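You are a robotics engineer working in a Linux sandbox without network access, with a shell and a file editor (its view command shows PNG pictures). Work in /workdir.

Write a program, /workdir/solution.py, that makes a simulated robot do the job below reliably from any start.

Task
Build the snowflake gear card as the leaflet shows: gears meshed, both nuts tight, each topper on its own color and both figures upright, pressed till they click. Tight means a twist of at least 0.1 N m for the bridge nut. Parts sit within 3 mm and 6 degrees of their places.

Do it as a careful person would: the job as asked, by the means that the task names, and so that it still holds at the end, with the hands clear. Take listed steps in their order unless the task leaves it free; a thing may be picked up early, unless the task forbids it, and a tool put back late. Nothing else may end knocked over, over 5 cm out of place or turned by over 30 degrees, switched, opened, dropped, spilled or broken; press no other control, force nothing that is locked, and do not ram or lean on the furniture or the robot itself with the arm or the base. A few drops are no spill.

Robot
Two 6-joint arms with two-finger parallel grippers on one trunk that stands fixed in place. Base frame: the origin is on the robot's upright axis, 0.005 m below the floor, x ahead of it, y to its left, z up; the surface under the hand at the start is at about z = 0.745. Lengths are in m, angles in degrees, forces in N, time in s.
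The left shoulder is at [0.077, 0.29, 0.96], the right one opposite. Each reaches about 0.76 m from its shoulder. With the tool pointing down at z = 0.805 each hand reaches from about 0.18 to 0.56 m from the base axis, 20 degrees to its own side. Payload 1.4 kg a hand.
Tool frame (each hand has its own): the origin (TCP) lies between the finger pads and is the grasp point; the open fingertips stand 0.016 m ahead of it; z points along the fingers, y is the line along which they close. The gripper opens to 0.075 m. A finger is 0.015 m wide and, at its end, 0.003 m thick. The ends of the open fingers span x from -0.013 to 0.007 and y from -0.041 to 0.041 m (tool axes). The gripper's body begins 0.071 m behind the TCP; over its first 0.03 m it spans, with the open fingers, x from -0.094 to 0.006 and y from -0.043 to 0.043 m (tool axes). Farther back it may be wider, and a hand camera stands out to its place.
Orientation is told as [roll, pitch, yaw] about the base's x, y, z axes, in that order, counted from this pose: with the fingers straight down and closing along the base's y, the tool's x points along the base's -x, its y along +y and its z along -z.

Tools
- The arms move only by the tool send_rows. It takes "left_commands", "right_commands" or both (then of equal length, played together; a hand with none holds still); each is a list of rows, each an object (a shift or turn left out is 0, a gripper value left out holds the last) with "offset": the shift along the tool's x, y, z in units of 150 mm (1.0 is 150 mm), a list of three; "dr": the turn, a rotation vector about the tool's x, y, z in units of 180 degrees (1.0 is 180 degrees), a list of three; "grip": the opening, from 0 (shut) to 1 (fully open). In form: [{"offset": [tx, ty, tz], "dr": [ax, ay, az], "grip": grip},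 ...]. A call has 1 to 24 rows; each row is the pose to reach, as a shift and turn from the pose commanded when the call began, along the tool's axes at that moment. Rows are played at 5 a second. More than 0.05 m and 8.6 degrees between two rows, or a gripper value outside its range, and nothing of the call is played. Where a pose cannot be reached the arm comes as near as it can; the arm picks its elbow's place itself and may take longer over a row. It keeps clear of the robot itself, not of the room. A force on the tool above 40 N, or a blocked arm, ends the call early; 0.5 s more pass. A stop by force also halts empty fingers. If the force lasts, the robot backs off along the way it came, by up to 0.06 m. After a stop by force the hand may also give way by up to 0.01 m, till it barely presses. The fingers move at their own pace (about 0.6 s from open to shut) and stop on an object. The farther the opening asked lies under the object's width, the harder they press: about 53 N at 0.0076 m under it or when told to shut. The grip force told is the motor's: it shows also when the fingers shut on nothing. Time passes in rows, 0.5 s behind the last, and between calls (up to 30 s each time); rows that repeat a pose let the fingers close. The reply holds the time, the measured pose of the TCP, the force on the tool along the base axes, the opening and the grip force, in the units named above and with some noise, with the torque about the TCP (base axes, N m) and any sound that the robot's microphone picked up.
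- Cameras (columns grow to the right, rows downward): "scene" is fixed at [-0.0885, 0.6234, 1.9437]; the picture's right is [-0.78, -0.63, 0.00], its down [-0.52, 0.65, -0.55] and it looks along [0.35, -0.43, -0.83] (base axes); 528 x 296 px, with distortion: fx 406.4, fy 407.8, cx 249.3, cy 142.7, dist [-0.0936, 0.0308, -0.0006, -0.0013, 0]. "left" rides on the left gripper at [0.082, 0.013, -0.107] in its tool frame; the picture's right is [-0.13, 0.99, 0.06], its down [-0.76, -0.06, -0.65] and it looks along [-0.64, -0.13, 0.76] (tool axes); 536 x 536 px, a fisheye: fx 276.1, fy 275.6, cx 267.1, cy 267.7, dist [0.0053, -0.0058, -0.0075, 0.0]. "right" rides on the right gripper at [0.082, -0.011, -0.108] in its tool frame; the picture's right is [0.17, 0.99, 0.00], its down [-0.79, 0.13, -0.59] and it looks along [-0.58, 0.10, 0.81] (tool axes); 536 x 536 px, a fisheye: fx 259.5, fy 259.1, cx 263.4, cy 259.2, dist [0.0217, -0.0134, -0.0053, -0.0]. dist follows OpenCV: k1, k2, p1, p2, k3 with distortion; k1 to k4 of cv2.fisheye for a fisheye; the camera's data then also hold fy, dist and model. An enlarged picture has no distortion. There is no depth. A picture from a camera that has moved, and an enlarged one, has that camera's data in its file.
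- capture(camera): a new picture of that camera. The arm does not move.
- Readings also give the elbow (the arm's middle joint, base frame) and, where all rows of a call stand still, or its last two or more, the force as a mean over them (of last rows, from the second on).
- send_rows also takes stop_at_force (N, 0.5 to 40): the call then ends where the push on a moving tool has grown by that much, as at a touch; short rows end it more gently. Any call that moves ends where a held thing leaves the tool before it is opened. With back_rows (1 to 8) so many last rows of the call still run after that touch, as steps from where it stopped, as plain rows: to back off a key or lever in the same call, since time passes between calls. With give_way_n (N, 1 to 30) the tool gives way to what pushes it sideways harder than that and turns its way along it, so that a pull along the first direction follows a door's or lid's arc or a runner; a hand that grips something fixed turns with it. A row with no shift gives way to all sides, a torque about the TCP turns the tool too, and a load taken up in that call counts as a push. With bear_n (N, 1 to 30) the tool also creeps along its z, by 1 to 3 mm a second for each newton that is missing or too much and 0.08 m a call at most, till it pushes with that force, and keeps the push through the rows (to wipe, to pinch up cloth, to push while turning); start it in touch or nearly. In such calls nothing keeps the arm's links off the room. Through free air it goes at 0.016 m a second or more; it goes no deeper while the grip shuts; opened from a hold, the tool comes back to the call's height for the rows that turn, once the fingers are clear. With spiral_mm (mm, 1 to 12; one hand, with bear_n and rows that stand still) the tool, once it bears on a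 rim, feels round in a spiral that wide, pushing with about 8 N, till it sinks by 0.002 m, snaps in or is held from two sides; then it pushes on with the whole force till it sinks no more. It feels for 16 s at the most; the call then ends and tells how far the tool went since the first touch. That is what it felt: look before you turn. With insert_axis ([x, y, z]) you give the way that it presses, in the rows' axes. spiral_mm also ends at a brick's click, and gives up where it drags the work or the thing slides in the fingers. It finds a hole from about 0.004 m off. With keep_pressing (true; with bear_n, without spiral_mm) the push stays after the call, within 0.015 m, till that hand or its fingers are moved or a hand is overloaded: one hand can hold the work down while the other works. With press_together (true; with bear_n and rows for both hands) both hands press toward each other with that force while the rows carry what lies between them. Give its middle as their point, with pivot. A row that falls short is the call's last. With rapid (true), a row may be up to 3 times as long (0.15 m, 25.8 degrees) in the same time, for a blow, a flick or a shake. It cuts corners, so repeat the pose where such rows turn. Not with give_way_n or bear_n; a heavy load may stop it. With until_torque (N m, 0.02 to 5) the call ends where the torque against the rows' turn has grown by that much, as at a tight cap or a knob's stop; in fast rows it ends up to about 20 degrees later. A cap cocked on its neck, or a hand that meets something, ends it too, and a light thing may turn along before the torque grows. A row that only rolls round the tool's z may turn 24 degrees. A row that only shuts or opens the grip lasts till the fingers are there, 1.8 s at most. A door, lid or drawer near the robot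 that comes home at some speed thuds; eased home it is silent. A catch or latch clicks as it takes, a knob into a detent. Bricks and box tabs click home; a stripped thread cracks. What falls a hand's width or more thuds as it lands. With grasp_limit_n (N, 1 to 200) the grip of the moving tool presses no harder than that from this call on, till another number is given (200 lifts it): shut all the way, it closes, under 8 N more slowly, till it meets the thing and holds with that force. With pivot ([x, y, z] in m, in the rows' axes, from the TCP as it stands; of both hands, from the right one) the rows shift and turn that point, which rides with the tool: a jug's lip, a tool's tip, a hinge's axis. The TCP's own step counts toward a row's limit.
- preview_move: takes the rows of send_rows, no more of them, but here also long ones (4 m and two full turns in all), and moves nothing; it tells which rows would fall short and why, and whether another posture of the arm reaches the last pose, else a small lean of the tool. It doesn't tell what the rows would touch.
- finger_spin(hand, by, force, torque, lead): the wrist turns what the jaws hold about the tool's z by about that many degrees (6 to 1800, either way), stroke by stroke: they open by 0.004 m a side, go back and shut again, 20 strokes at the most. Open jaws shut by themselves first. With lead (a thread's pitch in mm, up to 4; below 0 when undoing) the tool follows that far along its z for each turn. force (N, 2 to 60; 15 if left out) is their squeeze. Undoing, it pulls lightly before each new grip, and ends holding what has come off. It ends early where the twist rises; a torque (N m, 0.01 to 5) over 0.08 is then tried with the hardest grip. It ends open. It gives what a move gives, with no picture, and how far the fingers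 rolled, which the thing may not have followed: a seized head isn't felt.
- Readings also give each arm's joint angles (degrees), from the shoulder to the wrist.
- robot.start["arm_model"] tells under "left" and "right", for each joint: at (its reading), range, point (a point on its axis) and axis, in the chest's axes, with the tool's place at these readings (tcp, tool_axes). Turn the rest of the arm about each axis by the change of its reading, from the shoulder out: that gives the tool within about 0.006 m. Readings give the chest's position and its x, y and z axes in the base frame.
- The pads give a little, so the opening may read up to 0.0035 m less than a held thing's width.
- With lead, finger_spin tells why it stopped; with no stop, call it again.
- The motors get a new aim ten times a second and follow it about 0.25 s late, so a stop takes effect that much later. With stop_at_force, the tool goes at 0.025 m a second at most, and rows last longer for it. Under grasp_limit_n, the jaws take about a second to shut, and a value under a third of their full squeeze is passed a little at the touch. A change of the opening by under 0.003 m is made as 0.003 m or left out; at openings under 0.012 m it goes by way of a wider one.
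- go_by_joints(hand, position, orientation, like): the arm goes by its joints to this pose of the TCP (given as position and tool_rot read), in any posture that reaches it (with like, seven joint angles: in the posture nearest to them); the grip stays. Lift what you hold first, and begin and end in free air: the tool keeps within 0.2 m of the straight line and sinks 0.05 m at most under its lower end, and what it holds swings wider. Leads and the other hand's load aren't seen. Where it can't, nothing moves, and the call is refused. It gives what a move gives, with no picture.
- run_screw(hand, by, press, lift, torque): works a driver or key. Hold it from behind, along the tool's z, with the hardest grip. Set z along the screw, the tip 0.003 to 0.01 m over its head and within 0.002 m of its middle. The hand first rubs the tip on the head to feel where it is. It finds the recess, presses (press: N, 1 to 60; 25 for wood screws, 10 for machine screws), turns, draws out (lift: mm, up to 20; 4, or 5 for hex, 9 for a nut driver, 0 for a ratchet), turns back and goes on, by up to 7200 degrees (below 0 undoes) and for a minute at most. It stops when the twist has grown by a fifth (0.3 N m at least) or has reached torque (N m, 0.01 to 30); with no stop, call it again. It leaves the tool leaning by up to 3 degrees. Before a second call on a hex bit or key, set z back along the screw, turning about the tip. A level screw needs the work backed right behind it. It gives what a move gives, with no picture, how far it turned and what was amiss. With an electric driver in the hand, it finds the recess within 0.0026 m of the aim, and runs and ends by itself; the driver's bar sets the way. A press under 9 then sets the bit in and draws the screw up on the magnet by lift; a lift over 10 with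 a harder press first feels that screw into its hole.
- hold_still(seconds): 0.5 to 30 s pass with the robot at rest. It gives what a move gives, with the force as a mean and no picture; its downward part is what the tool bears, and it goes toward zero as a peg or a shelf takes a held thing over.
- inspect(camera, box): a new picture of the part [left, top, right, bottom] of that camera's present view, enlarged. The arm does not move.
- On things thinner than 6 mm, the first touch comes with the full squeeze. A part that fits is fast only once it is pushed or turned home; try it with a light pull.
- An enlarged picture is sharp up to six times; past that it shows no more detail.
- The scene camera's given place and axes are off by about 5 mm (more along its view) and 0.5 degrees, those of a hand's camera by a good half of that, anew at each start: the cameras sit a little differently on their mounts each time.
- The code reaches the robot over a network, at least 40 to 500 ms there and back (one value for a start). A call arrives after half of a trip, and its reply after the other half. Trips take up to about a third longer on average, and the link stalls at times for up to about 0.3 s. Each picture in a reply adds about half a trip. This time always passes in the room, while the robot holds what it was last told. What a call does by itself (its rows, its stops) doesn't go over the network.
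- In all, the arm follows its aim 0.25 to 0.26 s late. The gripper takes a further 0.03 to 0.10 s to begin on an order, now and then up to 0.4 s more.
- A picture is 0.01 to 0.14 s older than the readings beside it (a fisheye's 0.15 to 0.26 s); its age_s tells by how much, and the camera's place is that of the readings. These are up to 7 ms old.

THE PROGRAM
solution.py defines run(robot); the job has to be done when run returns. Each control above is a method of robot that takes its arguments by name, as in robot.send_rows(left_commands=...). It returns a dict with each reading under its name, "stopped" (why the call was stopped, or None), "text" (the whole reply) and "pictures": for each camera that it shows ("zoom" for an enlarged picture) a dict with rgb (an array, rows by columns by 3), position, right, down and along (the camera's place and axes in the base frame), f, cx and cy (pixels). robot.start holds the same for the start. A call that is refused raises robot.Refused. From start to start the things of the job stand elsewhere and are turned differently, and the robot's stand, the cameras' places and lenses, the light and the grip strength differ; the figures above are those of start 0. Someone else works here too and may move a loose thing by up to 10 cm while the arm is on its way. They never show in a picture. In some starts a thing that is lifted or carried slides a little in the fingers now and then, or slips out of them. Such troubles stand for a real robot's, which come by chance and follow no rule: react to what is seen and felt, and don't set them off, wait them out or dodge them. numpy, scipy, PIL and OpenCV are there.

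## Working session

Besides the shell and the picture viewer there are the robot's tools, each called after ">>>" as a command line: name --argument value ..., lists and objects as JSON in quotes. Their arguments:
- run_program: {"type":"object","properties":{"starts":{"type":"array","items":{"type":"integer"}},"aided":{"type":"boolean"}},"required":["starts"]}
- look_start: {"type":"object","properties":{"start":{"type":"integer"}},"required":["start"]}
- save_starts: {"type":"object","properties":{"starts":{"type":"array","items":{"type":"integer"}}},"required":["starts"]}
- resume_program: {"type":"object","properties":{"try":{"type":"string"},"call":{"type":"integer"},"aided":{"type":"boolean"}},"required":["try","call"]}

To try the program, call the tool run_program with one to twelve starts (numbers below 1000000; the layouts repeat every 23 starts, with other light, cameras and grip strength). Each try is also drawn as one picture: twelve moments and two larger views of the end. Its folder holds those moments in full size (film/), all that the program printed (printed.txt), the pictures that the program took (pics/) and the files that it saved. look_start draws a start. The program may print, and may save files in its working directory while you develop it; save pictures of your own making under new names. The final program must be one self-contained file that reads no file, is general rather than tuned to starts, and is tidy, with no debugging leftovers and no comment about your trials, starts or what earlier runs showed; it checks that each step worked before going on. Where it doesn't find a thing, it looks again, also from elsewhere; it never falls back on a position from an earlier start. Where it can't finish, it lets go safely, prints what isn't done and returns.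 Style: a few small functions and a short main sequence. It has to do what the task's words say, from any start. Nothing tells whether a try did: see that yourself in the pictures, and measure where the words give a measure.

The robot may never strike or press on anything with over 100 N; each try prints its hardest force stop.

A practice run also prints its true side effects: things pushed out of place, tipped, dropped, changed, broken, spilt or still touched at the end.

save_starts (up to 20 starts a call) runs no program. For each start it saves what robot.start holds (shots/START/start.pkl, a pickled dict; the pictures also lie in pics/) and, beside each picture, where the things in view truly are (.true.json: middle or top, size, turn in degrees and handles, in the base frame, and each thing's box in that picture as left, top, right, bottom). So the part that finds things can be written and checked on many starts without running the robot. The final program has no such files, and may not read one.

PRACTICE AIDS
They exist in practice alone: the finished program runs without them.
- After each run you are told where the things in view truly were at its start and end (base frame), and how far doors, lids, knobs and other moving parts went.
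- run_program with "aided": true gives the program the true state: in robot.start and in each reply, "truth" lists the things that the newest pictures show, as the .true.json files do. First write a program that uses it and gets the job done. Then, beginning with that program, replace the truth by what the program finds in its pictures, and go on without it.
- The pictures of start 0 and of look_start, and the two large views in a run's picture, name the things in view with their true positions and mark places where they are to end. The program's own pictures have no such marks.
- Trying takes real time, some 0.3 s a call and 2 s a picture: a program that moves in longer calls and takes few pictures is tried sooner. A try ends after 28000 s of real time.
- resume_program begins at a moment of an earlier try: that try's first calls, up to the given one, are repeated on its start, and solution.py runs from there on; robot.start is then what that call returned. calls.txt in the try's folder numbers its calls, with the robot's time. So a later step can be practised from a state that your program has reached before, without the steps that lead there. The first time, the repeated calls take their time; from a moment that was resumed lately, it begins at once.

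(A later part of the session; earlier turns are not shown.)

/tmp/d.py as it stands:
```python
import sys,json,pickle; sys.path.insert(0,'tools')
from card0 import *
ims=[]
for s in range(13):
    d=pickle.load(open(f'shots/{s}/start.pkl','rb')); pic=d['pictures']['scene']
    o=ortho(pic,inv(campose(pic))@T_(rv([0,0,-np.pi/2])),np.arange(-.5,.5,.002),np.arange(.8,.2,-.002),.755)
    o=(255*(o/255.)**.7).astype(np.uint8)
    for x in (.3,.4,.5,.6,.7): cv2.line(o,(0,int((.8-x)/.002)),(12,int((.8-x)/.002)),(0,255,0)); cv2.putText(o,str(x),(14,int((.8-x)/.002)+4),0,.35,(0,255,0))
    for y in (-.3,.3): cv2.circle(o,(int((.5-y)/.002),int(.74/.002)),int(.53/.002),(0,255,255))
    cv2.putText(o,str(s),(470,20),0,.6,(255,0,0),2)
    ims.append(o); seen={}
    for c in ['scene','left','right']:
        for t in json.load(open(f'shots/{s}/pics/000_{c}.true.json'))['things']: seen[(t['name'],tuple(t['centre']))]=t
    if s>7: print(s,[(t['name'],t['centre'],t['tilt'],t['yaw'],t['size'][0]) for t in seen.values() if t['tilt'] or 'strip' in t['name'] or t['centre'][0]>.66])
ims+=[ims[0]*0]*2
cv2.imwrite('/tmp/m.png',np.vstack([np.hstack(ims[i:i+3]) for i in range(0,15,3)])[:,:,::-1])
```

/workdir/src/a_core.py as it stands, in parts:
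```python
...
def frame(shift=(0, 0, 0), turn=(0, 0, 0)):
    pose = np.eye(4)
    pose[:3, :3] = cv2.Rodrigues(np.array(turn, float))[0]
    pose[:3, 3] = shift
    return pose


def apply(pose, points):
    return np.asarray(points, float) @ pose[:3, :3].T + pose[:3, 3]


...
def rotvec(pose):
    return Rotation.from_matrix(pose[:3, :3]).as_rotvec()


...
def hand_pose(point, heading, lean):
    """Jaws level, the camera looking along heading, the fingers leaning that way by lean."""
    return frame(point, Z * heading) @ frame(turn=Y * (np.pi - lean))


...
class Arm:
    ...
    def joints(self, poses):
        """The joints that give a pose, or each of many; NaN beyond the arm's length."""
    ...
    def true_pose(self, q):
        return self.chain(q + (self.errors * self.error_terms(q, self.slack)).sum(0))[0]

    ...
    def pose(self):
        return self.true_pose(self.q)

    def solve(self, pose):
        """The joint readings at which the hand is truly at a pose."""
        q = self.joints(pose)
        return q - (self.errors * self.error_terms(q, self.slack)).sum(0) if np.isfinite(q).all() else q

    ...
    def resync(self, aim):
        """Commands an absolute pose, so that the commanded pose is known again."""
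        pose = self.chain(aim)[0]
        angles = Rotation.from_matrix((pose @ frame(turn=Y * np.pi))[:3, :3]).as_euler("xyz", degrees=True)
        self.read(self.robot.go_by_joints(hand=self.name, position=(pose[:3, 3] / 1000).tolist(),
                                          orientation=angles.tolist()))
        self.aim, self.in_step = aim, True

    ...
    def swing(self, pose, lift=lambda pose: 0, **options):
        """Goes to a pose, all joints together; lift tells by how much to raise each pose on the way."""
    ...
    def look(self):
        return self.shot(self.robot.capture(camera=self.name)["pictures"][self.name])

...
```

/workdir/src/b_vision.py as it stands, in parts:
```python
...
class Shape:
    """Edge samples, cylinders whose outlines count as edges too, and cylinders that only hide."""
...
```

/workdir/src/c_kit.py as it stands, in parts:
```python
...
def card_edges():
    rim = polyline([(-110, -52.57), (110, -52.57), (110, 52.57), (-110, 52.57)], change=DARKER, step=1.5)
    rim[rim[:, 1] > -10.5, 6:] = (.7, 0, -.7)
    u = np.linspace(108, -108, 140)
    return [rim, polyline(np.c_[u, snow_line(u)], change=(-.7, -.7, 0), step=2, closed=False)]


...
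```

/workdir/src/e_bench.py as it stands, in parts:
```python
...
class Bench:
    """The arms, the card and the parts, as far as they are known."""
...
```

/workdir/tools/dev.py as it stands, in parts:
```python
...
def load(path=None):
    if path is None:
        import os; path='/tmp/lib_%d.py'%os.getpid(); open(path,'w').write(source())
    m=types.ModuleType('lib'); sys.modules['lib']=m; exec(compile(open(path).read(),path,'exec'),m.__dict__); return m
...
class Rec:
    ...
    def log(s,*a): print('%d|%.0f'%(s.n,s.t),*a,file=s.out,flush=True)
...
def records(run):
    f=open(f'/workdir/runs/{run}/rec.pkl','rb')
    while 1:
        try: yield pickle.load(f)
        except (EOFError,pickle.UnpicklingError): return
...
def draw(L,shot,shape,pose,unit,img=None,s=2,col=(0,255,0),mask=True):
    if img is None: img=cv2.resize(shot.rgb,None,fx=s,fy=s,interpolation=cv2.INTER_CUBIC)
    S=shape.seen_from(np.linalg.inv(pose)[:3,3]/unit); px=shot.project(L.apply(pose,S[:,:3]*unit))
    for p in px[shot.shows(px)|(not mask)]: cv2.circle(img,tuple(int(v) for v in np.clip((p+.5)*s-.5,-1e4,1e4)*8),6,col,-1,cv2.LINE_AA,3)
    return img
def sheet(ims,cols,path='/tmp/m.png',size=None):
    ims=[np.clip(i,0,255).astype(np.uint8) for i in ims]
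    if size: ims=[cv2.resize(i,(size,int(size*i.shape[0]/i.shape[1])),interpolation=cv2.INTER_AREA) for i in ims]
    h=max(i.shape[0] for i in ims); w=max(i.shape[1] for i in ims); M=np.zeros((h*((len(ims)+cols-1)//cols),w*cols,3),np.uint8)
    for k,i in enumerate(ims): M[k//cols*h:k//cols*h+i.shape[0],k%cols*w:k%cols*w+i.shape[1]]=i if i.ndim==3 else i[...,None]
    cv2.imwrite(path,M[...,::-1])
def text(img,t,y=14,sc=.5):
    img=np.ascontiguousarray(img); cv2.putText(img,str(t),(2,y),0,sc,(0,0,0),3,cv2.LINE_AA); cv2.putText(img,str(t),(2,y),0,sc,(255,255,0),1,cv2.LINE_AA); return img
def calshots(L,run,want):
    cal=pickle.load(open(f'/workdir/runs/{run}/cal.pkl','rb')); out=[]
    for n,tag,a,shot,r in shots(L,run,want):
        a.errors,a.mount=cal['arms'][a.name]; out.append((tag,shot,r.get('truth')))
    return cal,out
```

```bash
cd /workdir && cat > /tmp/t9.py <<'E'
import sys; sys.path.insert(0,'/workdir/tools')
from dev import *
L=load(); from lib import *
V={}
for s in range(13):
    cal,S=calshots(L,f'014_start{s}',lambda t:t[0]=='cal'); u=cal['unit']; C=cal['card']; V[s]=[]
    for t,sh,_ in S:
        T,share=fit(sh,Shape(card_edges()),inv(sh.pose)@C,u,(16,12,8,4,2,2)); V[s].append((T,share))
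        a=sh.arm; e=a.joints(C@inv(T)@inv(a.mount))-sh.q
        if s in(4,5) and a.side>0 or s==10 and a.side<0: print(s,a.name[0],'%.2f'%share,'q',(sh.q/DEG).round(),'err',e/DEG,'lever',sh.terms[1,3:5],'slack',sh.terms[2].round(1))
    print(s,[(inv(a.told_mount)@a.mount)[:3,3] for a in (S[0][1].arm,S[-1][1].arm)])
pickle.dump(V,open('/tmp/V.pkl','wb'))
E
python /tmp/t9.py
```

```text
0 [array([ 0.4 , -1.16,  6.28]), array([-2.72,  1.  ,  3.76])]
1 [array([ 0.55,  1.06, -2.32]), array([-1.55, -0.28, -3.99])]
2 [array([1.83, 0.46, 2.59]), array([-0.27, -0.02,  0.2 ])]
3 [array([ 5.9 ,  2.89, -2.  ]), array([-2.02,  0.36, -0.25])]
4 l 1.00 q [-36.  24.  -3. -40.   4.  10.] err [ 1.92 -0.19  1.2   3.79 -1.42  2.55] lever [ 0.07 -0.  ] slack [-1.   1.  -1.  -1.   1.   0.5]
4 l 0.99 q [-35.  47. -46. -27.   0.   0.] err [ 1.67 -0.51  1.94  3.58 -1.07  2.71] lever [ 0.09 -0.  ] slack [ 0.8  1.  -1.   0.6 -0.6 -0.9]
4 l 0.98 q [-32.  53. -51. -18.  13.  41.] err [ 1.14 -1.5   3.93  2.76 -1.61  3.01] lever [ 0.06 -0.01] slack [ 1.   0.9 -0.6  0.6  1.   0.7]
4 l 0.99 q [-27.  54. -45. -23. -13. -40.] err [ 1.16 -1.38  3.79  2.75 -1.31  3.2 ] lever [0.05 0.01] slack [ 0.8  0.3  1.  -1.  -0.8 -1. ]
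4 l 0.99 q [-25.  50. -31. -34.   0.  -0.] err [ 1.66 -0.17  1.2   3.78 -1.57  2.57] lever [ 0.05 -0.  ] slack [ 0.9 -1.   1.  -1.   0.9  0.9]
4 l 0.99 q [-32.  42.  -9. -54.  13.  31.] err [ 2.08  0.04  1.03  3.69 -1.63  2.26] lever [ 0.08 -0.02] slack [-0.9 -0.8  0.8 -1.   1.   0.6]
4 l 0.99 q [-34.  38.  -2. -66.   0.   0.] err [ 2.    0.25  0.68  4.12 -1.36  2.35] lever [ 0.11 -0.  ] slack [-1.  -1.   1.  -1.  -0.8 -1. ]
4 l 1.00 q [-33.  39.  -5. -67. -14. -21.] err [ 1.57  0.13  0.59  4.36 -1.16  2.42] lever [0.12 0.02] slack [ 0.6  0.9 -0.4 -1.  -0.5 -0.8]
4 l 0.99 q [-24.  47. -24. -40. -24. -53.] err [ 1.59  0.03  0.51  4.48 -1.22  2.69] lever [0.07 0.03] slack [ 1.   0.8 -0.6  0.4 -1.  -1. ]
4 l 0.99 q [-23.  53. -44. -20. -23. -63.] err [ 1.16 -1.41  3.74  2.82 -1.43  3.24] lever [0.04 0.03] slack [ 0.9  0.4  0.4 -0.2  1.  -1. ]
4 l 0.98 q [-28.  57. -51. -18.  16.  51.] err [ 1.47 -2.6   6.37  1.33 -1.68  3.03] lever [ 0.04 -0.02] slack [-1.   1.  -1.   0.3  1.   1. ]
4 l 0.97 q [-40.  48. -32. -40.  10.  21.] err [ 1.88 -0.06  1.51  3.62 -1.21  2.48] lever [ 0.09 -0.01] slack [-1.  -0.6  0.2 -0.6 -0.9 -0.9]
4 [array([-1.05, -1.3 ,  3.18]), array([ 1.21,  0.73, -2.66])]
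5 l 1.00 q [-36.  24.  -3. -40.   4.  10.] err [ 0.56  1.25 -0.92  4.11  1.25 -1.13] lever [ 0.07 -0.  ] slack [-0.8  0.8 -0.6 -1.   1.   1. ]
5 l 0.99 q [-38.  54. -51. -28.   0.  -0.] err [ 0.05  0.19  0.91  3.77  1.42 -0.8 ] lever [ 0.09 -0.  ] slack [-0.8  0.9 -0.7  0.5 -1.  -0.9]
5 l 0.97 q [-35.  58. -52. -17.  16.  51.] err [-0.44 -0.26  1.64  3.38  1.2  -0.7 ] lever [ 0.04 -0.02] slack [ 1.  1. -1.  1.  1.  1.]
5 l 0.99 q [-29.  60. -52. -21. -15. -50.] err [-0.4  -1.49  4.09  2.06  1.4  -0.61] lever [0.05 0.02] slack [ 0.9  1.  -0.2 -0.8 -1.  -0.9]
5 l 1.00 q [-29.  58. -41. -27.   0.  -0.] err [-0.    0.63  0.12  3.87  1.07 -0.92] lever [ 0.03 -0.  ] slack [ 0.5 -0.5  0.1 -0.7  0.9  0.7]
5 l 0.97 q [-35.  46. -12. -55.  13.  31.] err [ 0.68  1.56 -1.67  4.71  1.13 -1.32] lever [ 0.08 -0.02] slack [-0.6 -1.   1.  -1.   1.   1. ]
5 l 1.00 q [-36.  43.  -6. -67.   0.  -0.] err [ 0.7   1.54 -1.47  4.74  1.31 -1.26] lever [ 0.11 -0.  ] slack [-0.9 -1.   1.  -1.  -0.5 -0.8]
5 l 1.00 q [-35.  43.  -8. -68. -13. -20.] err [ 0.38  1.48 -1.62  5.01  1.47 -1.25] lever [0.12 0.02] slack [ 0.8  0.1 -1.  -1.  -1.  -1. ]
5 l 1.00 q [-28.  47. -21. -45. -24. -52.] err [ 0.24  1.27 -1.42  4.66  1.57 -1.04] lever [0.07 0.03] slack [ 1.   0.5 -0.2 -0.3 -1.  -0.5]
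5 l 1.00 q [-30.  59. -52. -13. -19. -71.] err [-0.07 -0.71  2.6   2.95  1.28 -0.65] lever [0.02 0.02] slack [-1.   0.9 -1.   0.3  0.5 -0.7]
5 l 0.97 q [-33.  57. -47. -16.  19.  71.] err [ 0.07  0.44  0.4   3.79  1.24 -0.81] lever [ 0.02 -0.02] slack [-0.6 -1.   1.  -0.8  0.9  0.6]
5 l 0.97 q [-41.  55. -39. -39.   9.  20.] err [ 0.66  1.76 -1.82  4.74  1.35 -1.24] lever [ 0.09 -0.01] slack [-0.8 -1.   1.  -1.  -0.6 -1. ]
5 [array([ 2.06,  0.55, -4.49]), array([-0.08, -1.16,  2.18])]
6 [array([ 3.1, -0.5, -4.5]), array([-0.68,  2.43,  1.35])]
7 [array([ 3.76, -0.96, -0.15]), array([-0.98, -4.84, -2.52])]
8 [array([-0.59, -1.12, -4.47]), array([-1.71,  1.66, -5.76])]
9 [array([-1.23, -3.18,  0.51]), array([ 1.33, -2.21, -3.71])]
10 r 0.99 q [ 29.  50. -47. -23.   0.  -1.] err [-0.3   1.39 -2.25  4.61 -0.2   1.77] lever [ 0.08 -0.  ] slack [ 1.   1.  -1.  -0.5  0.8 -1. ]
10 r 0.99 q [ 31.  44. -32. -42.   0.  -0.] err [-0.44  1.57 -2.35  4.65 -0.22  1.86] lever [ 0.11 -0.  ] slack [ 1.  -1.   1.  -1.  -0.9  1. ]
10 r 0.98 q [ 32.  55. -50. -20. -20. -53.] err [-0.06  0.68 -0.73  3.69 -0.27  1.75] lever [0.06 0.02] slack [ 1.  1. -1.  1. -1. -1.]
10 r 0.99 q [ 22.  54. -44. -29.  17.  41.] err [ 0.18  1.75 -2.93  5.17 -0.38  1.66] lever [ 0.07 -0.02] slack [-0.8 -1.   1.  -1.   0.8  0.9]
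10 r 0.99 q [ 22.  55. -37. -33.   0.   0.] err [-0.35  1.2  -2.03  4.37 -0.23  1.74] lever [ 0.05 -0.  ] slack [ 1.   1.  -0.6 -0.1 -1.  -1. ]
10 r 0.98 q [ 29.  50. -20. -50. -13. -31.] err [-0.5   1.23 -1.78  4.22 -0.18  1.96] lever [0.08 0.02] slack [ 1. -1.  1. -1. -1. -1.]
10 r 1.00 q [ 30.  45. -12. -63.  -0.  -0.] err [-0.46  1.31 -1.98  4.55 -0.41  1.85] lever [0.11 0.  ] slack [ 1.  -1.   1.  -1.   0.5  0.9]
10 r 0.99 q [ 29.  44. -11. -66.  13.  20.] err [-0.07  1.37 -2.15  4.74 -0.48  1.88] lever [ 0.12 -0.02] slack [-0.8 -0.5  0.3 -0.6  0.7  1. ]
10 r 0.99 q [ 21.  52. -31. -39.  25.  53.] err [-0.01  1.52 -2.8   5.03 -0.46  1.75] lever [ 0.07 -0.03] slack [-0.7  0.7 -0.2  0.1  0.6  0.8]
10 r 0.99 q [ 21.  54. -43. -26.  20.  52.] err [ 0.15  1.78 -3.29  5.24 -0.31  1.75] lever [ 0.06 -0.02] slack [-0.7  1.  -1.   1.  -1.  -1. ]
10 r 0.98 q [ 28.  58. -50. -19. -22. -63.] err [ 0.03  0.08  0.45  3.09 -0.21  1.74] lever [0.04 0.03] slack [ 0.8  1.  -1.   0.7 -0.9 -0.9]
10 r 0.98 q [ 36.  59. -50. -33.  -9. -21.] err [-0.09  1.17 -1.74  4.51 -0.37  1.76] lever [0.09 0.01] slack [ 1.   0.8 -0.4 -1.   1.   1. ]
10 [array([ 0.28, -1.86, -3.81]), array([-1.28, -1.61,  1.75])]
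11 [array([ 1.21,  0.31, -4.04]), array([-0.81,  1.64, -1.47])]
12 [array([ 2.99, -0.57, -3.45]), array([-2.63,  0.6 , -5.1 ])]
```

```bash
cd /workdir && cat > /tmp/t10.py <<'E'
import sys; sys.path.insert(0,'/workdir/tools')
from dev import *
L=load(); from lib import *
V=pickle.load(open('/tmp/V.pkl','rb'))
def chain(a,q,dl):
    T=frame(a.shoulder)
    for i,((sh,ax),an) in enumerate(zip(LINKS,q)): T=T@frame(np.multiply(sh,1+dl[i]),ax*an)
    return T@TOOL
def go(s,side,extra):
    cal,S=calshots(L,f'014_start{s}',lambda t:t[0]=='cal'); C=cal['card']
    W=[(sh,T) for (t,sh,_),(T,share) in zip(S,V[s]) if sh.arm.side==side and share>.8]; a=W[0][0].arm
    def f(x):
        E=USUAL_ERRORS+ERROR_SPREAD*x[5:23].reshape(3,6); M=frame(x[26:29]*3*('m' in extra))@frame(turn=x[23:26]*.3*DEG)@a.mount
        dl=np.r_[0,0,x[29:31]*.01*('l' in extra),0,0]; sc=x[31:37]*.01*('s' in extra)
        K=inv(frame(C[:3,3]+x[:3],Z*(yaw(C)+x[3]*DEG))@frame(turn=np.r_[x[37:39],0]*DEG*('t' in extra)))
        g=[K@chain(a,sh.q*(1+sc)+(E*sh.terms).sum(0),dl)@M@frame(T[:3,3]*x[4]/100)@T for sh,T in W]
        return np.concatenate([np.r_[p[:3,3]/.5,rotvec(p)/(.12*DEG)] for p in g]+[x[5:]])
    r=optimize.least_squares(f,np.zeros(39),method='lm',ftol=1e-3); x=r.x
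    e=r.fun[:6*len(W)].reshape(-1,6)
    print(s,side,extra.ljust(2),'cost %.0f'%(2*r.cost),'mm %.2f deg %.2f'%(np.sqrt((e[:,:3]**2).sum(1).mean())*.5,np.sqrt((e[:,3:]**2).sum(1).mean())*.12),'card',x[:5].round(1),'off',((USUAL_ERRORS+ERROR_SPREAD*x[5:23].reshape(3,6))[0]/DEG).round(1),x[26:][x[26:].round(2)!=0].round(1))
for s,side in((4,1),(5,1),(10,-1),(12,1),(0,1),(0,-1)):
    for ex in('','m','l','s','t'): go(s,side,ex)
E
python /tmp/t10.py
```

```text
4 1    cost 480 mm 2.90 deg 0.22 card [ -7.  -13.5   7.1  -2.    1. ] off [-0.  -1.3 -0.9  6.1 -1.4  2. ] []
4 1 m  cost 460 mm 2.83 deg 0.23 card [ -7.1 -13.1   9.   -2.    1.8] off [ 0.  -1.2 -0.9  6.2 -1.3  2.3] [ 0.2  0.3 -1.1]
4 1 l  cost 459 mm 2.82 deg 0.23 card [-15.4  -7.8   5.9  -1.9  -0.1] off [-0.  -1.2 -0.7  5.9 -1.4  2.2] [-1.8 -2. ]
4 1 s  cost 408 mm 2.60 deg 0.25 card [-4.6 -9.8  4.6 -1.2  1.3] off [ 0.  -1.  -1.   6.3 -1.5  2.3] [-1.7  0.8  0.5  0.8 -2.2 -0.2]
4 1 t  cost 443 mm 2.78 deg 0.18 card [-12.9 -12.6  -7.4  -1.9   0.9] off [-0.   0.3 -0.7  6.  -1.8  2.1] [-1.8  0.4]
5 1    cost 638 mm 3.49 deg 0.16 card [-0.8 -1.7  8.8 -0.8  1. ] off [-0.  -0.5 -2.4  6.5  1.4 -1.2] []
5 1 m  cost 614 mm 3.40 deg 0.16 card [-1.2 -1.9 14.6 -1.   1.6] off [-0.  -0.5 -2.5  6.8  1.4 -1.7] [-0.2 -0.1 -1.8]
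5 1 l  cost 615 mm 3.42 deg 0.16 card [-7.   2.6  5.6 -0.7  0.3] off [ 0.  -0.6 -2.1  6.2  1.4 -1.1] [-2.1 -1. ]
5 1 s  cost 587 mm 3.28 deg 0.20 card [1.8 3.4 8.  0.1 1.3] off [ 0.  -0.4 -2.4  6.8  1.3 -1.1] [-1.9  0.2  0.1  0.  -2.4  0.2]
5 1 t  cost 597 mm 3.28 deg 0.22 card [-5.8 -3.2  0.9 -0.6  0.9] off [ 0.   0.5 -2.1  6.5  0.6 -1. ] [-1.3 -0.1]
10 -1    cost 190 mm 1.76 deg 0.17 card [-1.9 -0.3  2.2  0.5 -0.3] off [-0.  -0.3 -2.1  4.5 -0.3  2.7] []
10 -1 m  cost 165 mm 1.60 deg 0.16 card [-1.3 -0.8  6.8  0.5  0.3] off [ 0.  -0.2 -2.2  4.6 -0.3  2.1] [-0.4 -0.5 -1.8]
10 -1 l  cost 186 mm 1.72 deg 0.17 card [-6.6 -3.   1.8  0.4 -0.9] off [ 0.  -0.4 -2.   4.5 -0.3  2.5] [-1. -1.]
10 -1 s  cost 172 mm 1.63 deg 0.15 card [-3.7 -1.3  4.2  0.5 -0.2] off [ 0.  -0.6 -2.   4.6 -0.3  2.7] [ 0.   0.1 -0.6 -0.7 -1.3 -0.1]
10 -1 t  cost 157 mm 1.52 deg 0.18 card [-3.2  3.2  3.7  0.7 -0.3] off [-0.  -0.3 -2.   4.5  0.4  2.7] [-0.2  0.8]
12 1    cost 113 mm 1.33 deg 0.14 card [14.6 10.6 -5.9  1.8  0. ] off [-0.  -1.   0.5 -5.8 -0.9  0.1] []
12 1 m  cost 110 mm 1.32 deg 0.14 card [14.6 10.6 -4.2  1.7  0.3] off [-0.  -0.9  0.4 -5.6 -0.9  0. ] [-0.1  0.  -0.7]
12 1 l  cost 92 mm 1.16 deg 0.15 card [13.4 11.9 -0.6  1.9 -0.1] off [-0.  -1.1  0.4 -5.4 -0.8  0.3] [ 1.  -1.1]
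12 1 s  cost 83 mm 1.06 deg 0.12 card [11.8 13.1 -0.2  1.8 -0.2] off [ 0.  -1.6  0.9 -5.7 -0.8  0.3] [ 0.   1.1 -0.7 -0.5 -0.  -0.1]
12 1 t  cost 107 mm 1.30 deg 0.13 card [12.7 10.9 -9.3  1.8  0. ] off [-0.  -0.5  0.6 -5.7 -1.1  0.2] [-0.5  0.1]
0 1    cost 37 mm 0.65 deg 0.13 card [ 5.8  9.6 -0.3  1.3  0.2] off [ 0.  -1.  -0.6 -2.6 -1.1 -1.4] []
0 1 m  cost 33 mm 0.57 deg 0.13 card [5.9 9.6 2.7 1.3 0.1] off [ 0.  -1.  -0.7 -2.4 -1.1 -1.5] [-0.2 -0.  -0.7]
0 1 l  cost 34 mm 0.59 deg 0.13 card [6.8 9.  2.8 1.2 0.3] off [-0.  -1.1 -0.6 -2.3 -1.1 -1.5] [0.8 0.1]
0 1 s  cost 33 mm 0.58 deg 0.12 card [5.1 9.2 0.9 1.3 0.4] off [ 0.  -1.3 -0.6 -2.3 -1.1 -1.4] [ 0.2  0.6  0.2  0.  -0.3 -0.1]
0 1 t  cost 36 mm 0.65 deg 0.12 card [ 5.2  9.7 -1.8  1.3  0.2] off [-0.  -0.8 -0.6 -2.6 -1.1 -1.4] [-0.2  0. ]
0 -1    cost 44 mm 0.61 deg 0.15 card [-12.6  14.6   0.7   2.   -0.2] off [ 0.  -0.6 -0.7  2.3 -0.7 -2.5] []
0 -1 m  cost 44 mm 0.61 deg 0.15 card [-12.6  14.6   0.6   2.   -0.2] off [ 0.  -0.6 -0.7  2.3 -0.7 -2.5] [0. 0. 0.]
0 -1 l  cost 44 mm 0.61 deg 0.15 card [-12.8  14.4   0.6   2.   -0.2] off [ 0.  -0.6 -0.7  2.3 -0.7 -2.5] [-0.1 -0. ]
0 -1 s  cost 41 mm 0.60 deg 0.14 card [-15.1  16.    2.2   2.4  -0.1] off [-0.  -0.9 -0.5  2.3 -0.7 -2.4] [ 0.7  0.3 -0.1 -0.2  0.1  0. ]
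0 -1 t  cost 29 mm 0.48 deg 0.11 card [-14.3  16.6  -0.2   2.   -0.2] off [ 0.  -0.4 -0.6  2.3 -0.2 -2.6] [-0.4  0.4]
```

```bash
cd /workdir && cat > /tmp/t11.py <<'E'
import sys; sys.path.insert(0,'/workdir/tools')
from dev import *
L=load(); from lib import *
V=pickle.load(open('/tmp/V.pkl','rb'))
for s,side in((4,1),(5,1),(12,1)):
    cal,S=calshots(L,f'014_start{s}',lambda t:t[0]=='cal'); C=cal['card']
    for (t,sh,_),(T,share) in zip(S,V[s]):
        a=sh.arm
        if a.side!=side: continue
        R=a.chain(sh.q)[0]; W=C@inv(T)@inv(a.mount); F=frame(turn=-Z*sh.q[0])
        print(s,(sh.q/DEG).round(),'pitch %3.0f'%(sh.q[1:4].sum()/DEG),'dp',apply(F,W[:3,3]-R[:3,3]).round(1),'dr',apply(F,rotvec(W@inv(R)))/DEG,'res',apply(F,W[:3,3]-(sh.pose@inv(a.mount))[:3,3]).round(1),R[:3,3].round())
E
python /tmp/t11.py
```

```text
4 [-36.  24.  -3. -40.   4.  10.] pitch -20 dp [-21.4   7.1  -6.5] dr [-2.19  4.63  3.94] res [-0.8  0.1 -0.5] [399.  61. 930.]
4 [-35.  47. -46. -27.   0.   0.] pitch -25 dp [-21.3   9.4  -9. ] dr [-2.11  4.98  3.75] res [-1.4  1.1  0.8] [488.  -1. 955.]
4 [-32.  53. -51. -18.  13.  41.] pitch -16 dp [-22.9   3.3  -7.2] dr [-2.27  4.53  3.65] res [-3.9 -4.3 -0.1] [499.  38. 926.]
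4 [-27.  54. -45. -23. -13. -40.] pitch -15 dp [-26.5   4.1  -6.7] dr [-1.99  5.89  3.93] res [-4.9 -4.5 -0.3] [512.  59. 898.]
4 [-25.  50. -31. -34.   0.  -0.] pitch -15 dp [-21.5   7.1  -4.6] dr [-2.16  4.82  3.83] res [-0.3  0.3  1. ] [506.  92. 865.]
4 [-32.  42.  -9. -54.  13.  31.] pitch -21 dp [-21.   10.7  -8.4] dr [-2.33  4.22  3.64] res [ 0.1  1.2 -0.2] [479.  53. 835.]
4 [-34.  38.  -2. -66.   0.   0.] pitch -30 dp [-21.4  10.8 -10.7] dr [-2.38  5.04  3.46] res [ 0.2  0.5 -0.4] [471.  22. 843.]
4 [-33.  39.  -5. -67. -14. -21.] pitch -33 dp [-21.2   8.6 -10.3] dr [-2.27  5.64  3.01] res [ 0.3 -0.2  1.1] [482.   0. 857.]
4 [-24.  47. -24. -40. -24. -53.] pitch -18 dp [-22.1   8.7  -4.6] dr [-1.9   6.13  3.62] res [-0.1 -0.   2.4] [507.  56. 866.]
4 [-23.  53. -44. -20. -23. -63.] pitch -11 dp [-27.    4.5  -5.6] dr [-1.92  6.42  3.89] res [-5.4 -3.9 -0.1] [518.  75. 898.]
4 [-28.  57. -51. -18.  16.  51.] pitch -12 dp [-25.1   6.2  -8.1] dr [-2.2   4.29  4.08] res [-5.8 -4.9 -1.5] [520.  69. 897.]
4 [-40.  48. -32. -40.  10.  21.] pitch -23 dp [-21.4  11.3 -10.5] dr [-2.07  4.65  3.74] res [-0.8 -0.2 -0.8] [471. -29. 885.]
5 [-36.  24.  -3. -40.   4.  10.] pitch -20 dp [-14.    8.4  -6. ] dr [ 1.51  4.53 -0.14] res [ 5.   3.  -0.3] [401.  60. 930.]
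5 [-38.  54. -51. -28.   0.  -0.] pitch -25 dp [-18.9   5.2  -9.9] dr [ 1.62  4.88 -0.14] res [-0.5 -1.1  0.1] [490. -32. 929.]
5 [-35.  58. -52. -17.  16.  51.] pitch -12 dp [-20.5   0.   -5.8] dr [ 1.31  4.94 -0.91] res [-1.3 -2.6  0.2] [488.  11. 894.]
5 [-29.  60. -52. -21. -15. -50.] pitch -13 dp [-22.2   0.9  -7. ] dr [ 1.5   4.49 -0.74] res [-4.  -2.6 -0. ] [512.  34. 873.]
5 [-29.  58. -41. -27.   0.  -0.] pitch -10 dp [-18.4   3.8  -4.8] dr [ 1.18  4.63 -0.77] res [ 0.8  0.1 -0.3] [491.  58. 841.]
5 [-35.  46. -12. -55.  13.  31.] pitch -21 dp [-15.2   9.9  -7.7] dr [ 1.46  4.93 -0.17] res [5.4 4.7 0. ] [476.  27. 815.]
5 [-36.  43.  -6. -67.   0.  -0.] pitch -30 dp [-14.7  10.9 -11. ] dr [1.71 4.84 0.18] res [ 5.3  4.6 -0.4] [476.   2. 823.]
5 [-35.  43.  -8. -68. -13. -20.] pitch -33 dp [-13.4   8.6 -11.9] dr [1.87 4.6  0.07] res [5.5 4.8 0.5] [478. -26. 836.]
5 [-28.  47. -21. -45. -24. -52.] pitch -18 dp [-13.7   7.1  -7.8] dr [ 1.76  4.1  -0.25] res [5.1 3.7 1.2] [491.  26. 846.]
5 [-30.  59. -52. -13. -19. -71.] pitch  -7 dp [-21.1   3.4  -6.1] dr [ 1.32  4.64 -0.59] res [-3.2 -2.6 -0.4] [493.  29. 882.]
5 [-33.  57. -47. -16.  19.  71.] pitch  -6 dp [-19.1   4.5  -5.2] dr [ 1.29  4.9  -0.61] res [ 0.2 -0.5  0. ] [492.  38. 876.]
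5 [-41.  55. -39. -39.   9.  20.] pitch -23 dp [-15.7  10.9  -9.9] dr [1.66 4.91 0.  ] res [ 4.   4.8 -0.2] [478. -49. 863.]
12 [-36.  24.  -3. -40.   4.  10.] pitch -20 dp [ 15.4 -16.1   3.6] dr [-1.03 -4.64 -1.96] res [-0.  -0.4  0.1] [400.  61. 929.]
12 [-46.  42. -28. -38.  -0.  -0.] pitch -24 dp [ 14.  -19.6   4.1] dr [-0.69 -4.31 -1.87] res [-1.4 -1.5  1.1] [410. -66. 918.]
12 [-41.  52. -43. -19.  11.  49.] pitch -10 dp [ 18.  -20.4  -0.5] dr [-1.07 -4.22 -2.11] res [ 0.9  0.  -0.6] [433. -20. 901.]
12 [-41.  53. -41. -22. -11. -48.] pitch -10 dp [ 17.  -20.1  -0.7] dr [-0.88 -4.26 -1.87] res [ 0.3  0.2 -0.7] [436. -22. 882.]
12 [-38.  57. -40. -21.  -0.  -0.] pitch  -5 dp [ 18.2 -19.2  -3.3] dr [-1.04 -4.36 -1.94] res [ 1.3  0.5 -0.8] [429.  13. 850.]
12 [-44.  40.  -2. -59.  13.  31.] pitch -21 dp [ 15.3 -17.3   3.9] dr [-0.91 -4.34 -2.01] res [-0.  -0.   0.2] [408. -18. 824.]
12 [-44.  40.  -0. -70.   0.  -0.] pitch -30 dp [ 13.6 -20.    6.6] dr [-0.79 -4.39 -2.27] res [0.1 0.2 0.9] [418. -44. 821.]
12 [-43.  41.  -2. -71. -14. -20.] pitch -33 dp [ 11.1 -20.7   7.5] dr [-0.74 -4.18 -2.32] res [-0.6  0.   0.9] [420. -70. 831.]
12 [-36.  45. -15. -47. -25. -53.] pitch -18 dp [ 12.  -20.5   4.7] dr [-0.81 -4.34 -2.03] res [-1.4 -0.5  1.3] [438. -22. 842.]
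12 [-42.  56. -47. -12. -15. -79.] pitch  -3 dp [ 19.1 -16.7  -2.9] dr [-0.91 -4.08 -1.5 ] res [ 1.8  1.2 -2.6] [428. -30. 881.]
12 [-35.  50. -36. -16.   9.  76.] pitch  -2 dp [ 16.4 -19.8  -0.3] dr [-0.92 -4.31 -1.88] res [-0.1 -0.   0. ] [438.  15. 884.]
12 [-49.  56. -43. -31.   7.  20.] pitch -19 dp [ 16.2 -18.8   0.5] dr [-0.81 -4.17 -1.81] res [-0.2 -0.  -0.2] [410. -96. 873.]
```

```bash
cd /workdir && cat > /tmp/t12.py <<'E'
import sys; sys.path.insert(0,'/workdir/tools')
from dev import *
L=load(); from lib import *
V=pickle.load(open('/tmp/V.pkl','rb'))
s=5
cal,S=calshots(L,f'014_start{s}',lambda t:t[0]=='cal'); C=cal['card']
ims=[]
for i in(3,4,5,8):
    sh=S[i][1]; T=V[s][i][0]
    ims.append(text(draw(L,sh,Shape(card_edges()),T,cal['unit'],s=2)[150:800,100:1000][::-1,::-1],i))
sheet(ims,2)
for name,kw,r,tag in list(records(f'014_start{s}'))[:32]:
    if name=='capture': p=r['pictures'][kw['camera']]; print('   pic',p['position'],p.get('age_s'))
    else: print(name,r['left_position'],r['left_joint angles'],r['chest position'],r['chest axes'][0],r['left_wrist_force'])
E
python /tmp/t12.py
```

```text
start [0.2669, 0.0666, 1.0063] [43.1, 15.2, 0.0, 81.2, 82.8, 90.3, 42.9] [0.0001, -0.0, 0.9599] [1.0, 0.0, 0.0] [0.1, 0.2, 0.2]
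go_by_joints [0.3016, 0.4213, 0.959] [-26.2, 9.7, 0.0, 98.8, 71.8, 90.4, -1.1] [0.0001, 0.0001, 0.9599] [1.0, 0.0001, 0.0] [6.2, 1.8, 2.7]
go_by_joints [0.3006, 0.4211, 0.9589] [-26.3, 9.6, 0.0, 99.0, 71.9, 90.4, -1.1] [0.0001, -0.0, 0.9599] [1.0, -0.0001, 0.0] [3.8, 1.9, 1.8]
send_rows [0.4009, 0.06, 0.9296] [35.6, 23.8, 0.0, 87.0, 49.6, 93.8, 10.1] [0.0001, -0.0, 0.9599] [1.0, 0.0, 0.0] [-2.2, 3.1, -0.8]
   pic [0.3  0.11 1.01] 0.193
send_rows [0.4892, -0.0324, 0.9291] [37.8, 53.5, 0.0, 39.2, 62.0, 90.0, -0.1] [0.0001, -0.0, 0.9599] [1.0, 0.0, 0.0] [-7.4, 5.2, -2.9]
   pic [0.4  0.04 1.  ] 0.185
send_rows [0.4879, 0.0108, 0.8943] [35.4, 57.5, 0.0, 38.0, 72.4, 105.7, 51.2] [0.0001, -0.0, 0.9599] [1.0, 0.0, 0.0] [-7.1, 5.7, -0.9]
   pic [ 0.38 -0.02  0.97] 0.193
send_rows [0.5092, 0.0354, 0.8748] [29.3, 59.5, 0.0, 38.7, 69.4, 75.5, -47.0] [0.0001, -0.0, 0.9599] [1.0, 0.0, 0.0] [3.4, -2.3, 1.4]
send_rows [0.5121, 0.0344, 0.8732] [29.2, 59.7, 0.0, 38.8, 69.1, 74.6, -50.2] [0.0001, -0.0, 0.9599] [1.0, 0.0, 0.0] [-2.4, 1.1, 0.2]
   pic [0.5  0.15 0.95] 0.185
send_rows [0.4908, 0.0582, 0.8408] [29.3, 58.1, 0.0, 49.0, 63.0, 90.0, -0.3] [0.0001, -0.0, 0.9599] [1.0, 0.0, 0.0] [5.1, -3.7, -1.0]
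   pic [0.41 0.11 0.94] 0.193
send_rows [0.4761, 0.0267, 0.8147] [35.2, 46.2, 0.0, 78.3, 34.5, 103.3, 30.7] [0.0001, -0.0, 0.9599] [1.0, 0.0, 0.0] [0.6, 0.4, 0.4]
   pic [0.36 0.04 0.88] 0.167
send_rows [0.4754, 0.0019, 0.8224] [35.8, 42.8, 0.0, 84.5, 23.1, 90.2, 0.0] [0.0001, -0.0, 0.9599] [1.0, 0.0, 0.0] [4.6, -2.9, -0.9]
   pic [0.38 0.08 0.88] 0.197
send_rows [0.4778, -0.0261, 0.8357] [35.4, 43.1, 0.0, 82.5, 21.6, 76.6, -19.9] [0.0001, -0.0, 0.9599] [1.0, 0.0, 0.0] [-7.1, 3.5, -0.7]
   pic [0.41 0.09 0.88] 0.181
send_rows [0.4904, 0.0265, 0.8456] [28.3, 47.3, 0.0, 69.4, 45.3, 65.7, -52.4] [0.0001, -0.0, 0.9599] [1.0, 0.0, 0.0] [-7.5, 2.7, -0.3]
   pic [0.48 0.15 0.9 ] 0.179
send_rows [0.4927, 0.03, 0.8821] [30.3, 58.8, 0.0, 38.0, 76.7, 71.1, -71.5] [0.0001, -0.0, 0.9599] [1.0, 0.0, 0.0] [-8.6, 4.3, -1.7]
   pic [0.52 0.14 0.96] 0.167
send_rows [0.4685, 0.0444, 0.8778] [32.1, 57.1, 0.0, 42.4, 74.1, 97.4, 28.7] [0.0001, -0.0, 0.9599] [1.0, 0.0, 0.0] [12.3, -7.4, 2.0]
send_rows [0.4922, 0.0374, 0.8762] [32.9, 56.9, 0.0, 43.0, 73.8, 109.0, 71.3] [0.0001, -0.0, 0.9599] [1.0, 0.0, 0.0] [-3.3, 2.8, -1.7]
   pic [ 0.4  -0.03  0.95] 0.178
send_rows [0.4779, -0.0492, 0.8628] [41.1, 54.9, 0.0, 51.4, 50.6, 99.3, 20.5] [0.0001, -0.0, 0.9599] [1.0, 0.0, 0.0] [0.6, 0.2, -0.6]
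   pic [ 0.37 -0.01  0.93] 0.186
send_rows [0.3492, 0.3977, 0.9557] [-18.1, 14.1, 0.0, 93.7, 69.1, 91.3, 1.3] [0.0001, -0.0, 0.9599] [1.0, 0.0, 0.0] [3.6, 1.1, 0.4]
send_rows [0.3002, 0.4197, 0.9619] [-26.2, 8.6, 0.0, 99.4, 71.7, 90.0, -1.4] [0.0001, -0.0, 0.9599] [1.0, 0.0, 0.0] [3.1, 1.5, 1.9]
send_rows [0.3002, 0.4198, 0.9619] [-26.2, 8.6, 0.0, 99.4, 71.7, 90.0, -1.4] [0.0001, -0.0, 0.9599] [1.0, 0.0, 0.0] [5.2, 1.7, 1.5]
```

View /tmp/m.png

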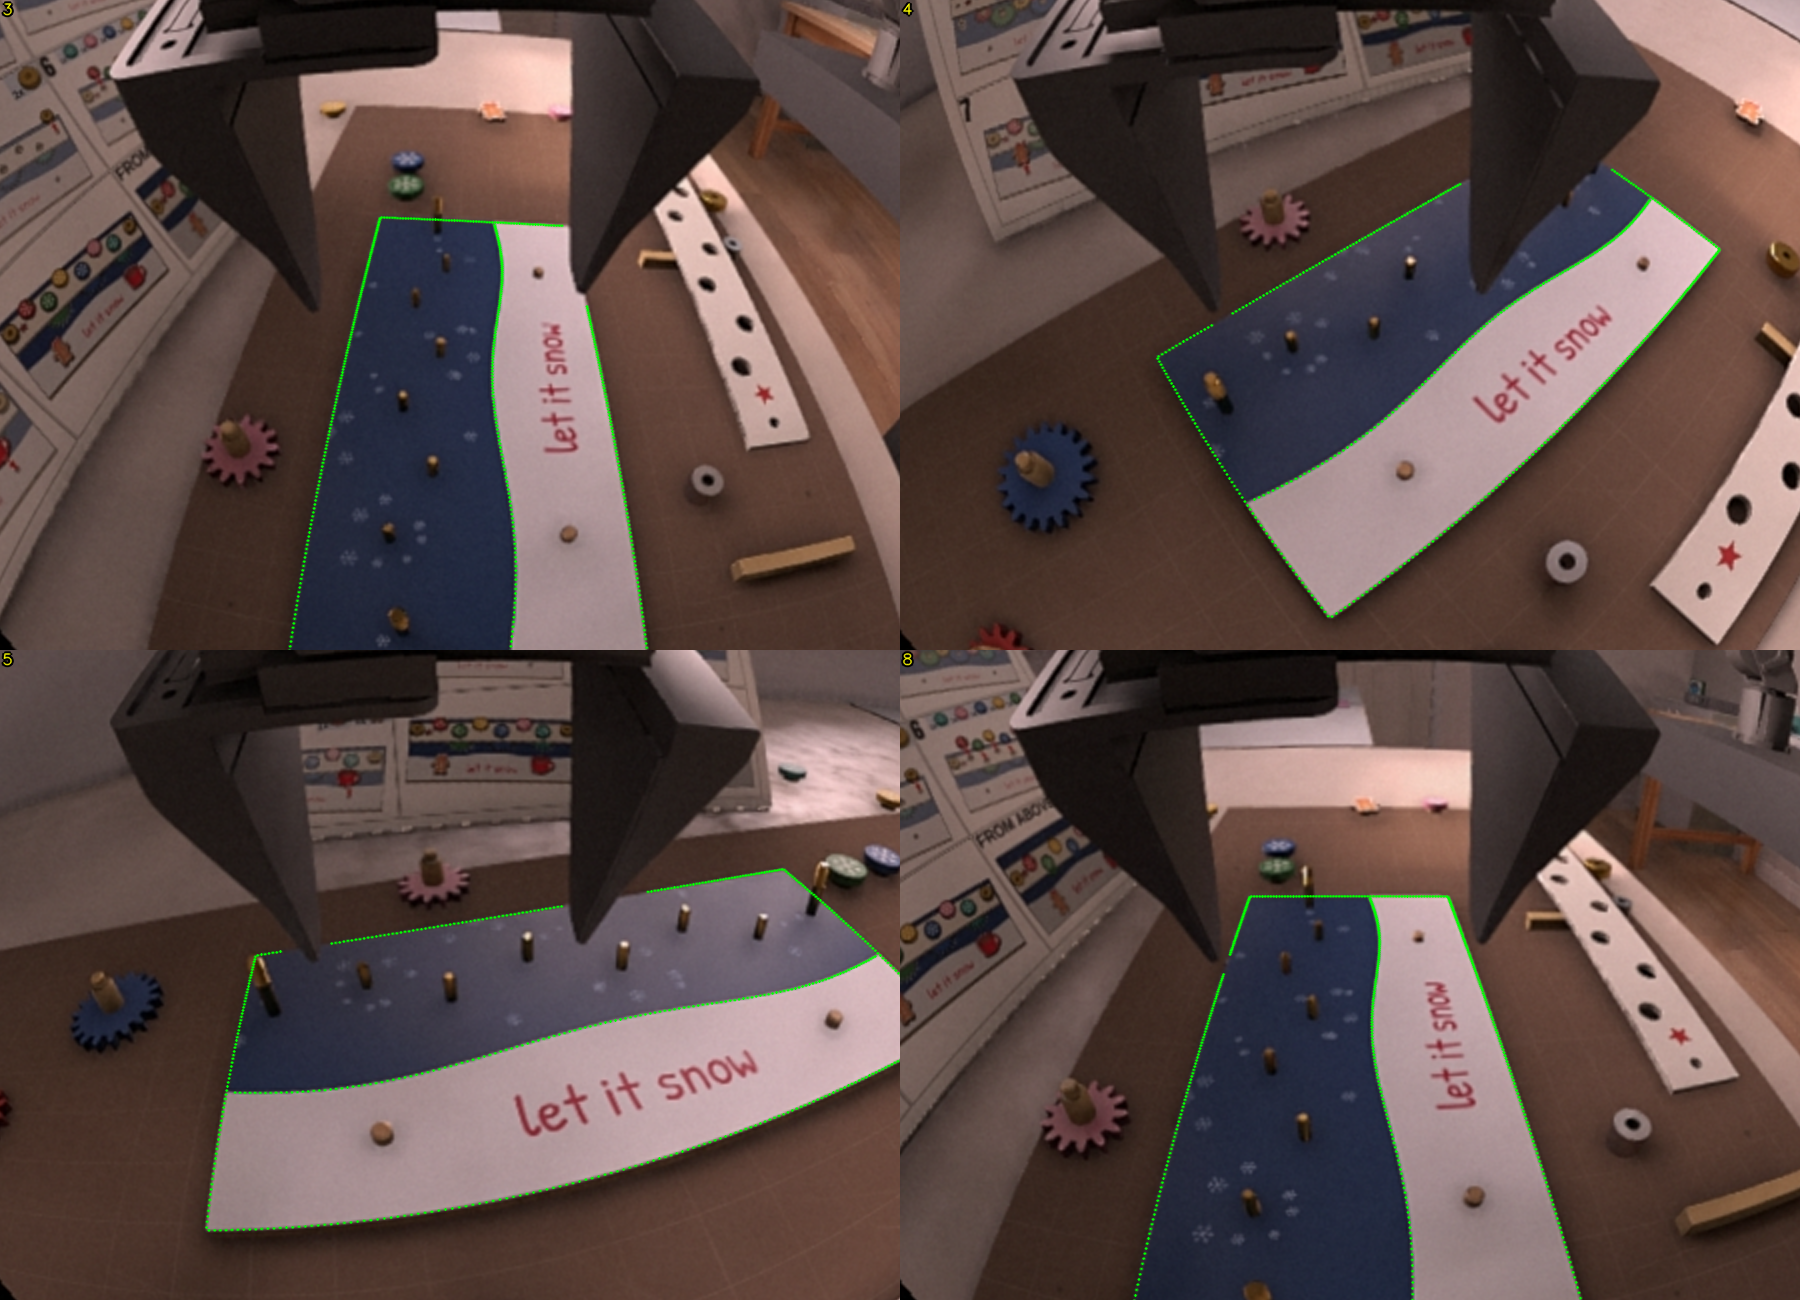

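```bash
cd /workdir && cat > solution.py <<'E'
import sys; sys.path.insert(0,'/workdir/tools')
from dev import *
def run(robot):
    L=load(); R=Rec(robot); D=L.DEG; inv=np.linalg.inv
    B=L.Bench(R); cal=pickle.load(open('/workdir/runs/014_start5/cal.pkl','rb')); C=B.card=cal['card']; B.unit=cal['unit']
    for a in B.arms:
        a.errors,a.mount=cal['arms'][a.name]; a.resync(a.solve(L.hand_pose((300,420*a.side,960),25*D*a.side,0)))
    a=B.arms[0]; R.tag=('x',)
    W=np.array([[-28,47,-21,-45,-24,-52],[-29,60,-52,-21,-15,-50],[-45,60,-52,-21,-15,-50],[-15,60,-52,-21,-15,-50],[-15,47,-21,-45,-24,-52]])*D
    a.swing(a.true_pose(W[0]))
    for q0,q1 in zip(W,W[1:]):
        for s in np.linspace(0,1,9):
            a.swing(a.true_pose(q0+(q1-q0)*s)); sh=a.look()
            T,share=L.fit(sh,L.Shape(L.card_edges()),inv(sh.pose)@C,B.unit,(24,16,12,8,4,2,2)); G=sh.pose@T
            R.log((a.q/D).round(),'%.2f'%share,(G[:3,3]-C[:3,3]).round(1),(L.rotvec(G@inv(C))/D).round(1),a.reply['left_position'],'lag',((a.aim-a.q)/D).round(1),'dq',(np.array(a.reply['left_joint angles'])[[0,1,3,4,5,6]]*(-1,1,1,1,1,1)-(0,0,90,90,90,0)-a.q/D).round(1))
E
```

```text
(no output)
```

>>> run_program --starts '[5]' --aided true

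```text
start 5: the program ran to its end; ended at 62 s after 76 calls; force stops 0; side effects: none; picture: runs/015_start5/film.png
truly, at the start (base frame, m): red gear middle [0.467, 0.252, 0.752], turned 40.0 degrees; green gear middle [0.332, 0.338, 0.752], turned 102.0 degrees; yellow gear middle [0.57, 0.355, 0.75], turned 130.0 degrees; blue gear middle [0.531, 0.197, 0.752], turned -82.0 degrees; pink gear middle [0.596, 0.04, 0.752], turned 80.0 degrees; teal gear middle [0.333, 0.215, 0.752], turned -17.0 degrees; steel spacer middle [0.383, 0.049, 0.745], turned 95.0 degrees; steel spacer middle [0.303, -0.137, 0.745], turned 153.0 degrees; white bridge strip middle [0.334, -0.109, 0.75], turned -88.0 degrees; red snowflake topper middle [0.35, -0.327, 0.751], turned -7.0 degrees; green snowflake topper middle [0.544, -0.187, 0.745], turned 69.0 degrees; yellow snowflake topper middle [0.641, -0.349, 0.74], turned -139.0 degrees; blue snowflake topper middle [0.548, -0.228, 0.745], turned 36.0 degrees; pink snowflake topper middle [0.406, -0.357, 0.745], turned -100.0 degrees; teal snowflake topper middle [0.711, -0.287, 0.74], turned 146.0 degrees; bridge nut middle [0.293, -0.202, 0.745], turned 67.0 degrees
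truly, at the end (base frame, m): red gear middle [0.467, 0.252, 0.752], turned 40.0 degrees; green gear middle [0.332, 0.338, 0.752], turned 102.0 degrees; yellow gear middle [0.57, 0.355, 0.75], turned 130.0 degrees; blue gear middle [0.531, 0.197, 0.752], turned -82.0 degrees; pink gear middle [0.596, 0.04, 0.752], turned 80.0 degrees; teal gear middle [0.333, 0.215, 0.752], turned -17.0 degrees; steel spacer middle [0.383, 0.049, 0.745], turned 95.0 degrees; steel spacer middle [0.303, -0.137, 0.745], turned 153.0 degrees; white bridge strip middle [0.334, -0.109, 0.75], turned -88.0 degrees; red snowflake topper middle [0.35, -0.327, 0.751], turned -7.0 degrees; green snowflake topper middle [0.544, -0.187, 0.745], turned 69.0 degrees; yellow snowflake topper middle [0.641, -0.349, 0.74], turned -139.0 degrees; blue snowflake topper middle [0.548, -0.228, 0.745], turned 36.0 degrees; pink snowflake topper middle [0.406, -0.357, 0.745], turned -100.0 degrees; teal snowflake topper middle [0.711, -0.287, 0.74], turned 146.0 degrees; bridge nut middle [0.293, -0.202, 0.745], turned 67.0 degrees
```

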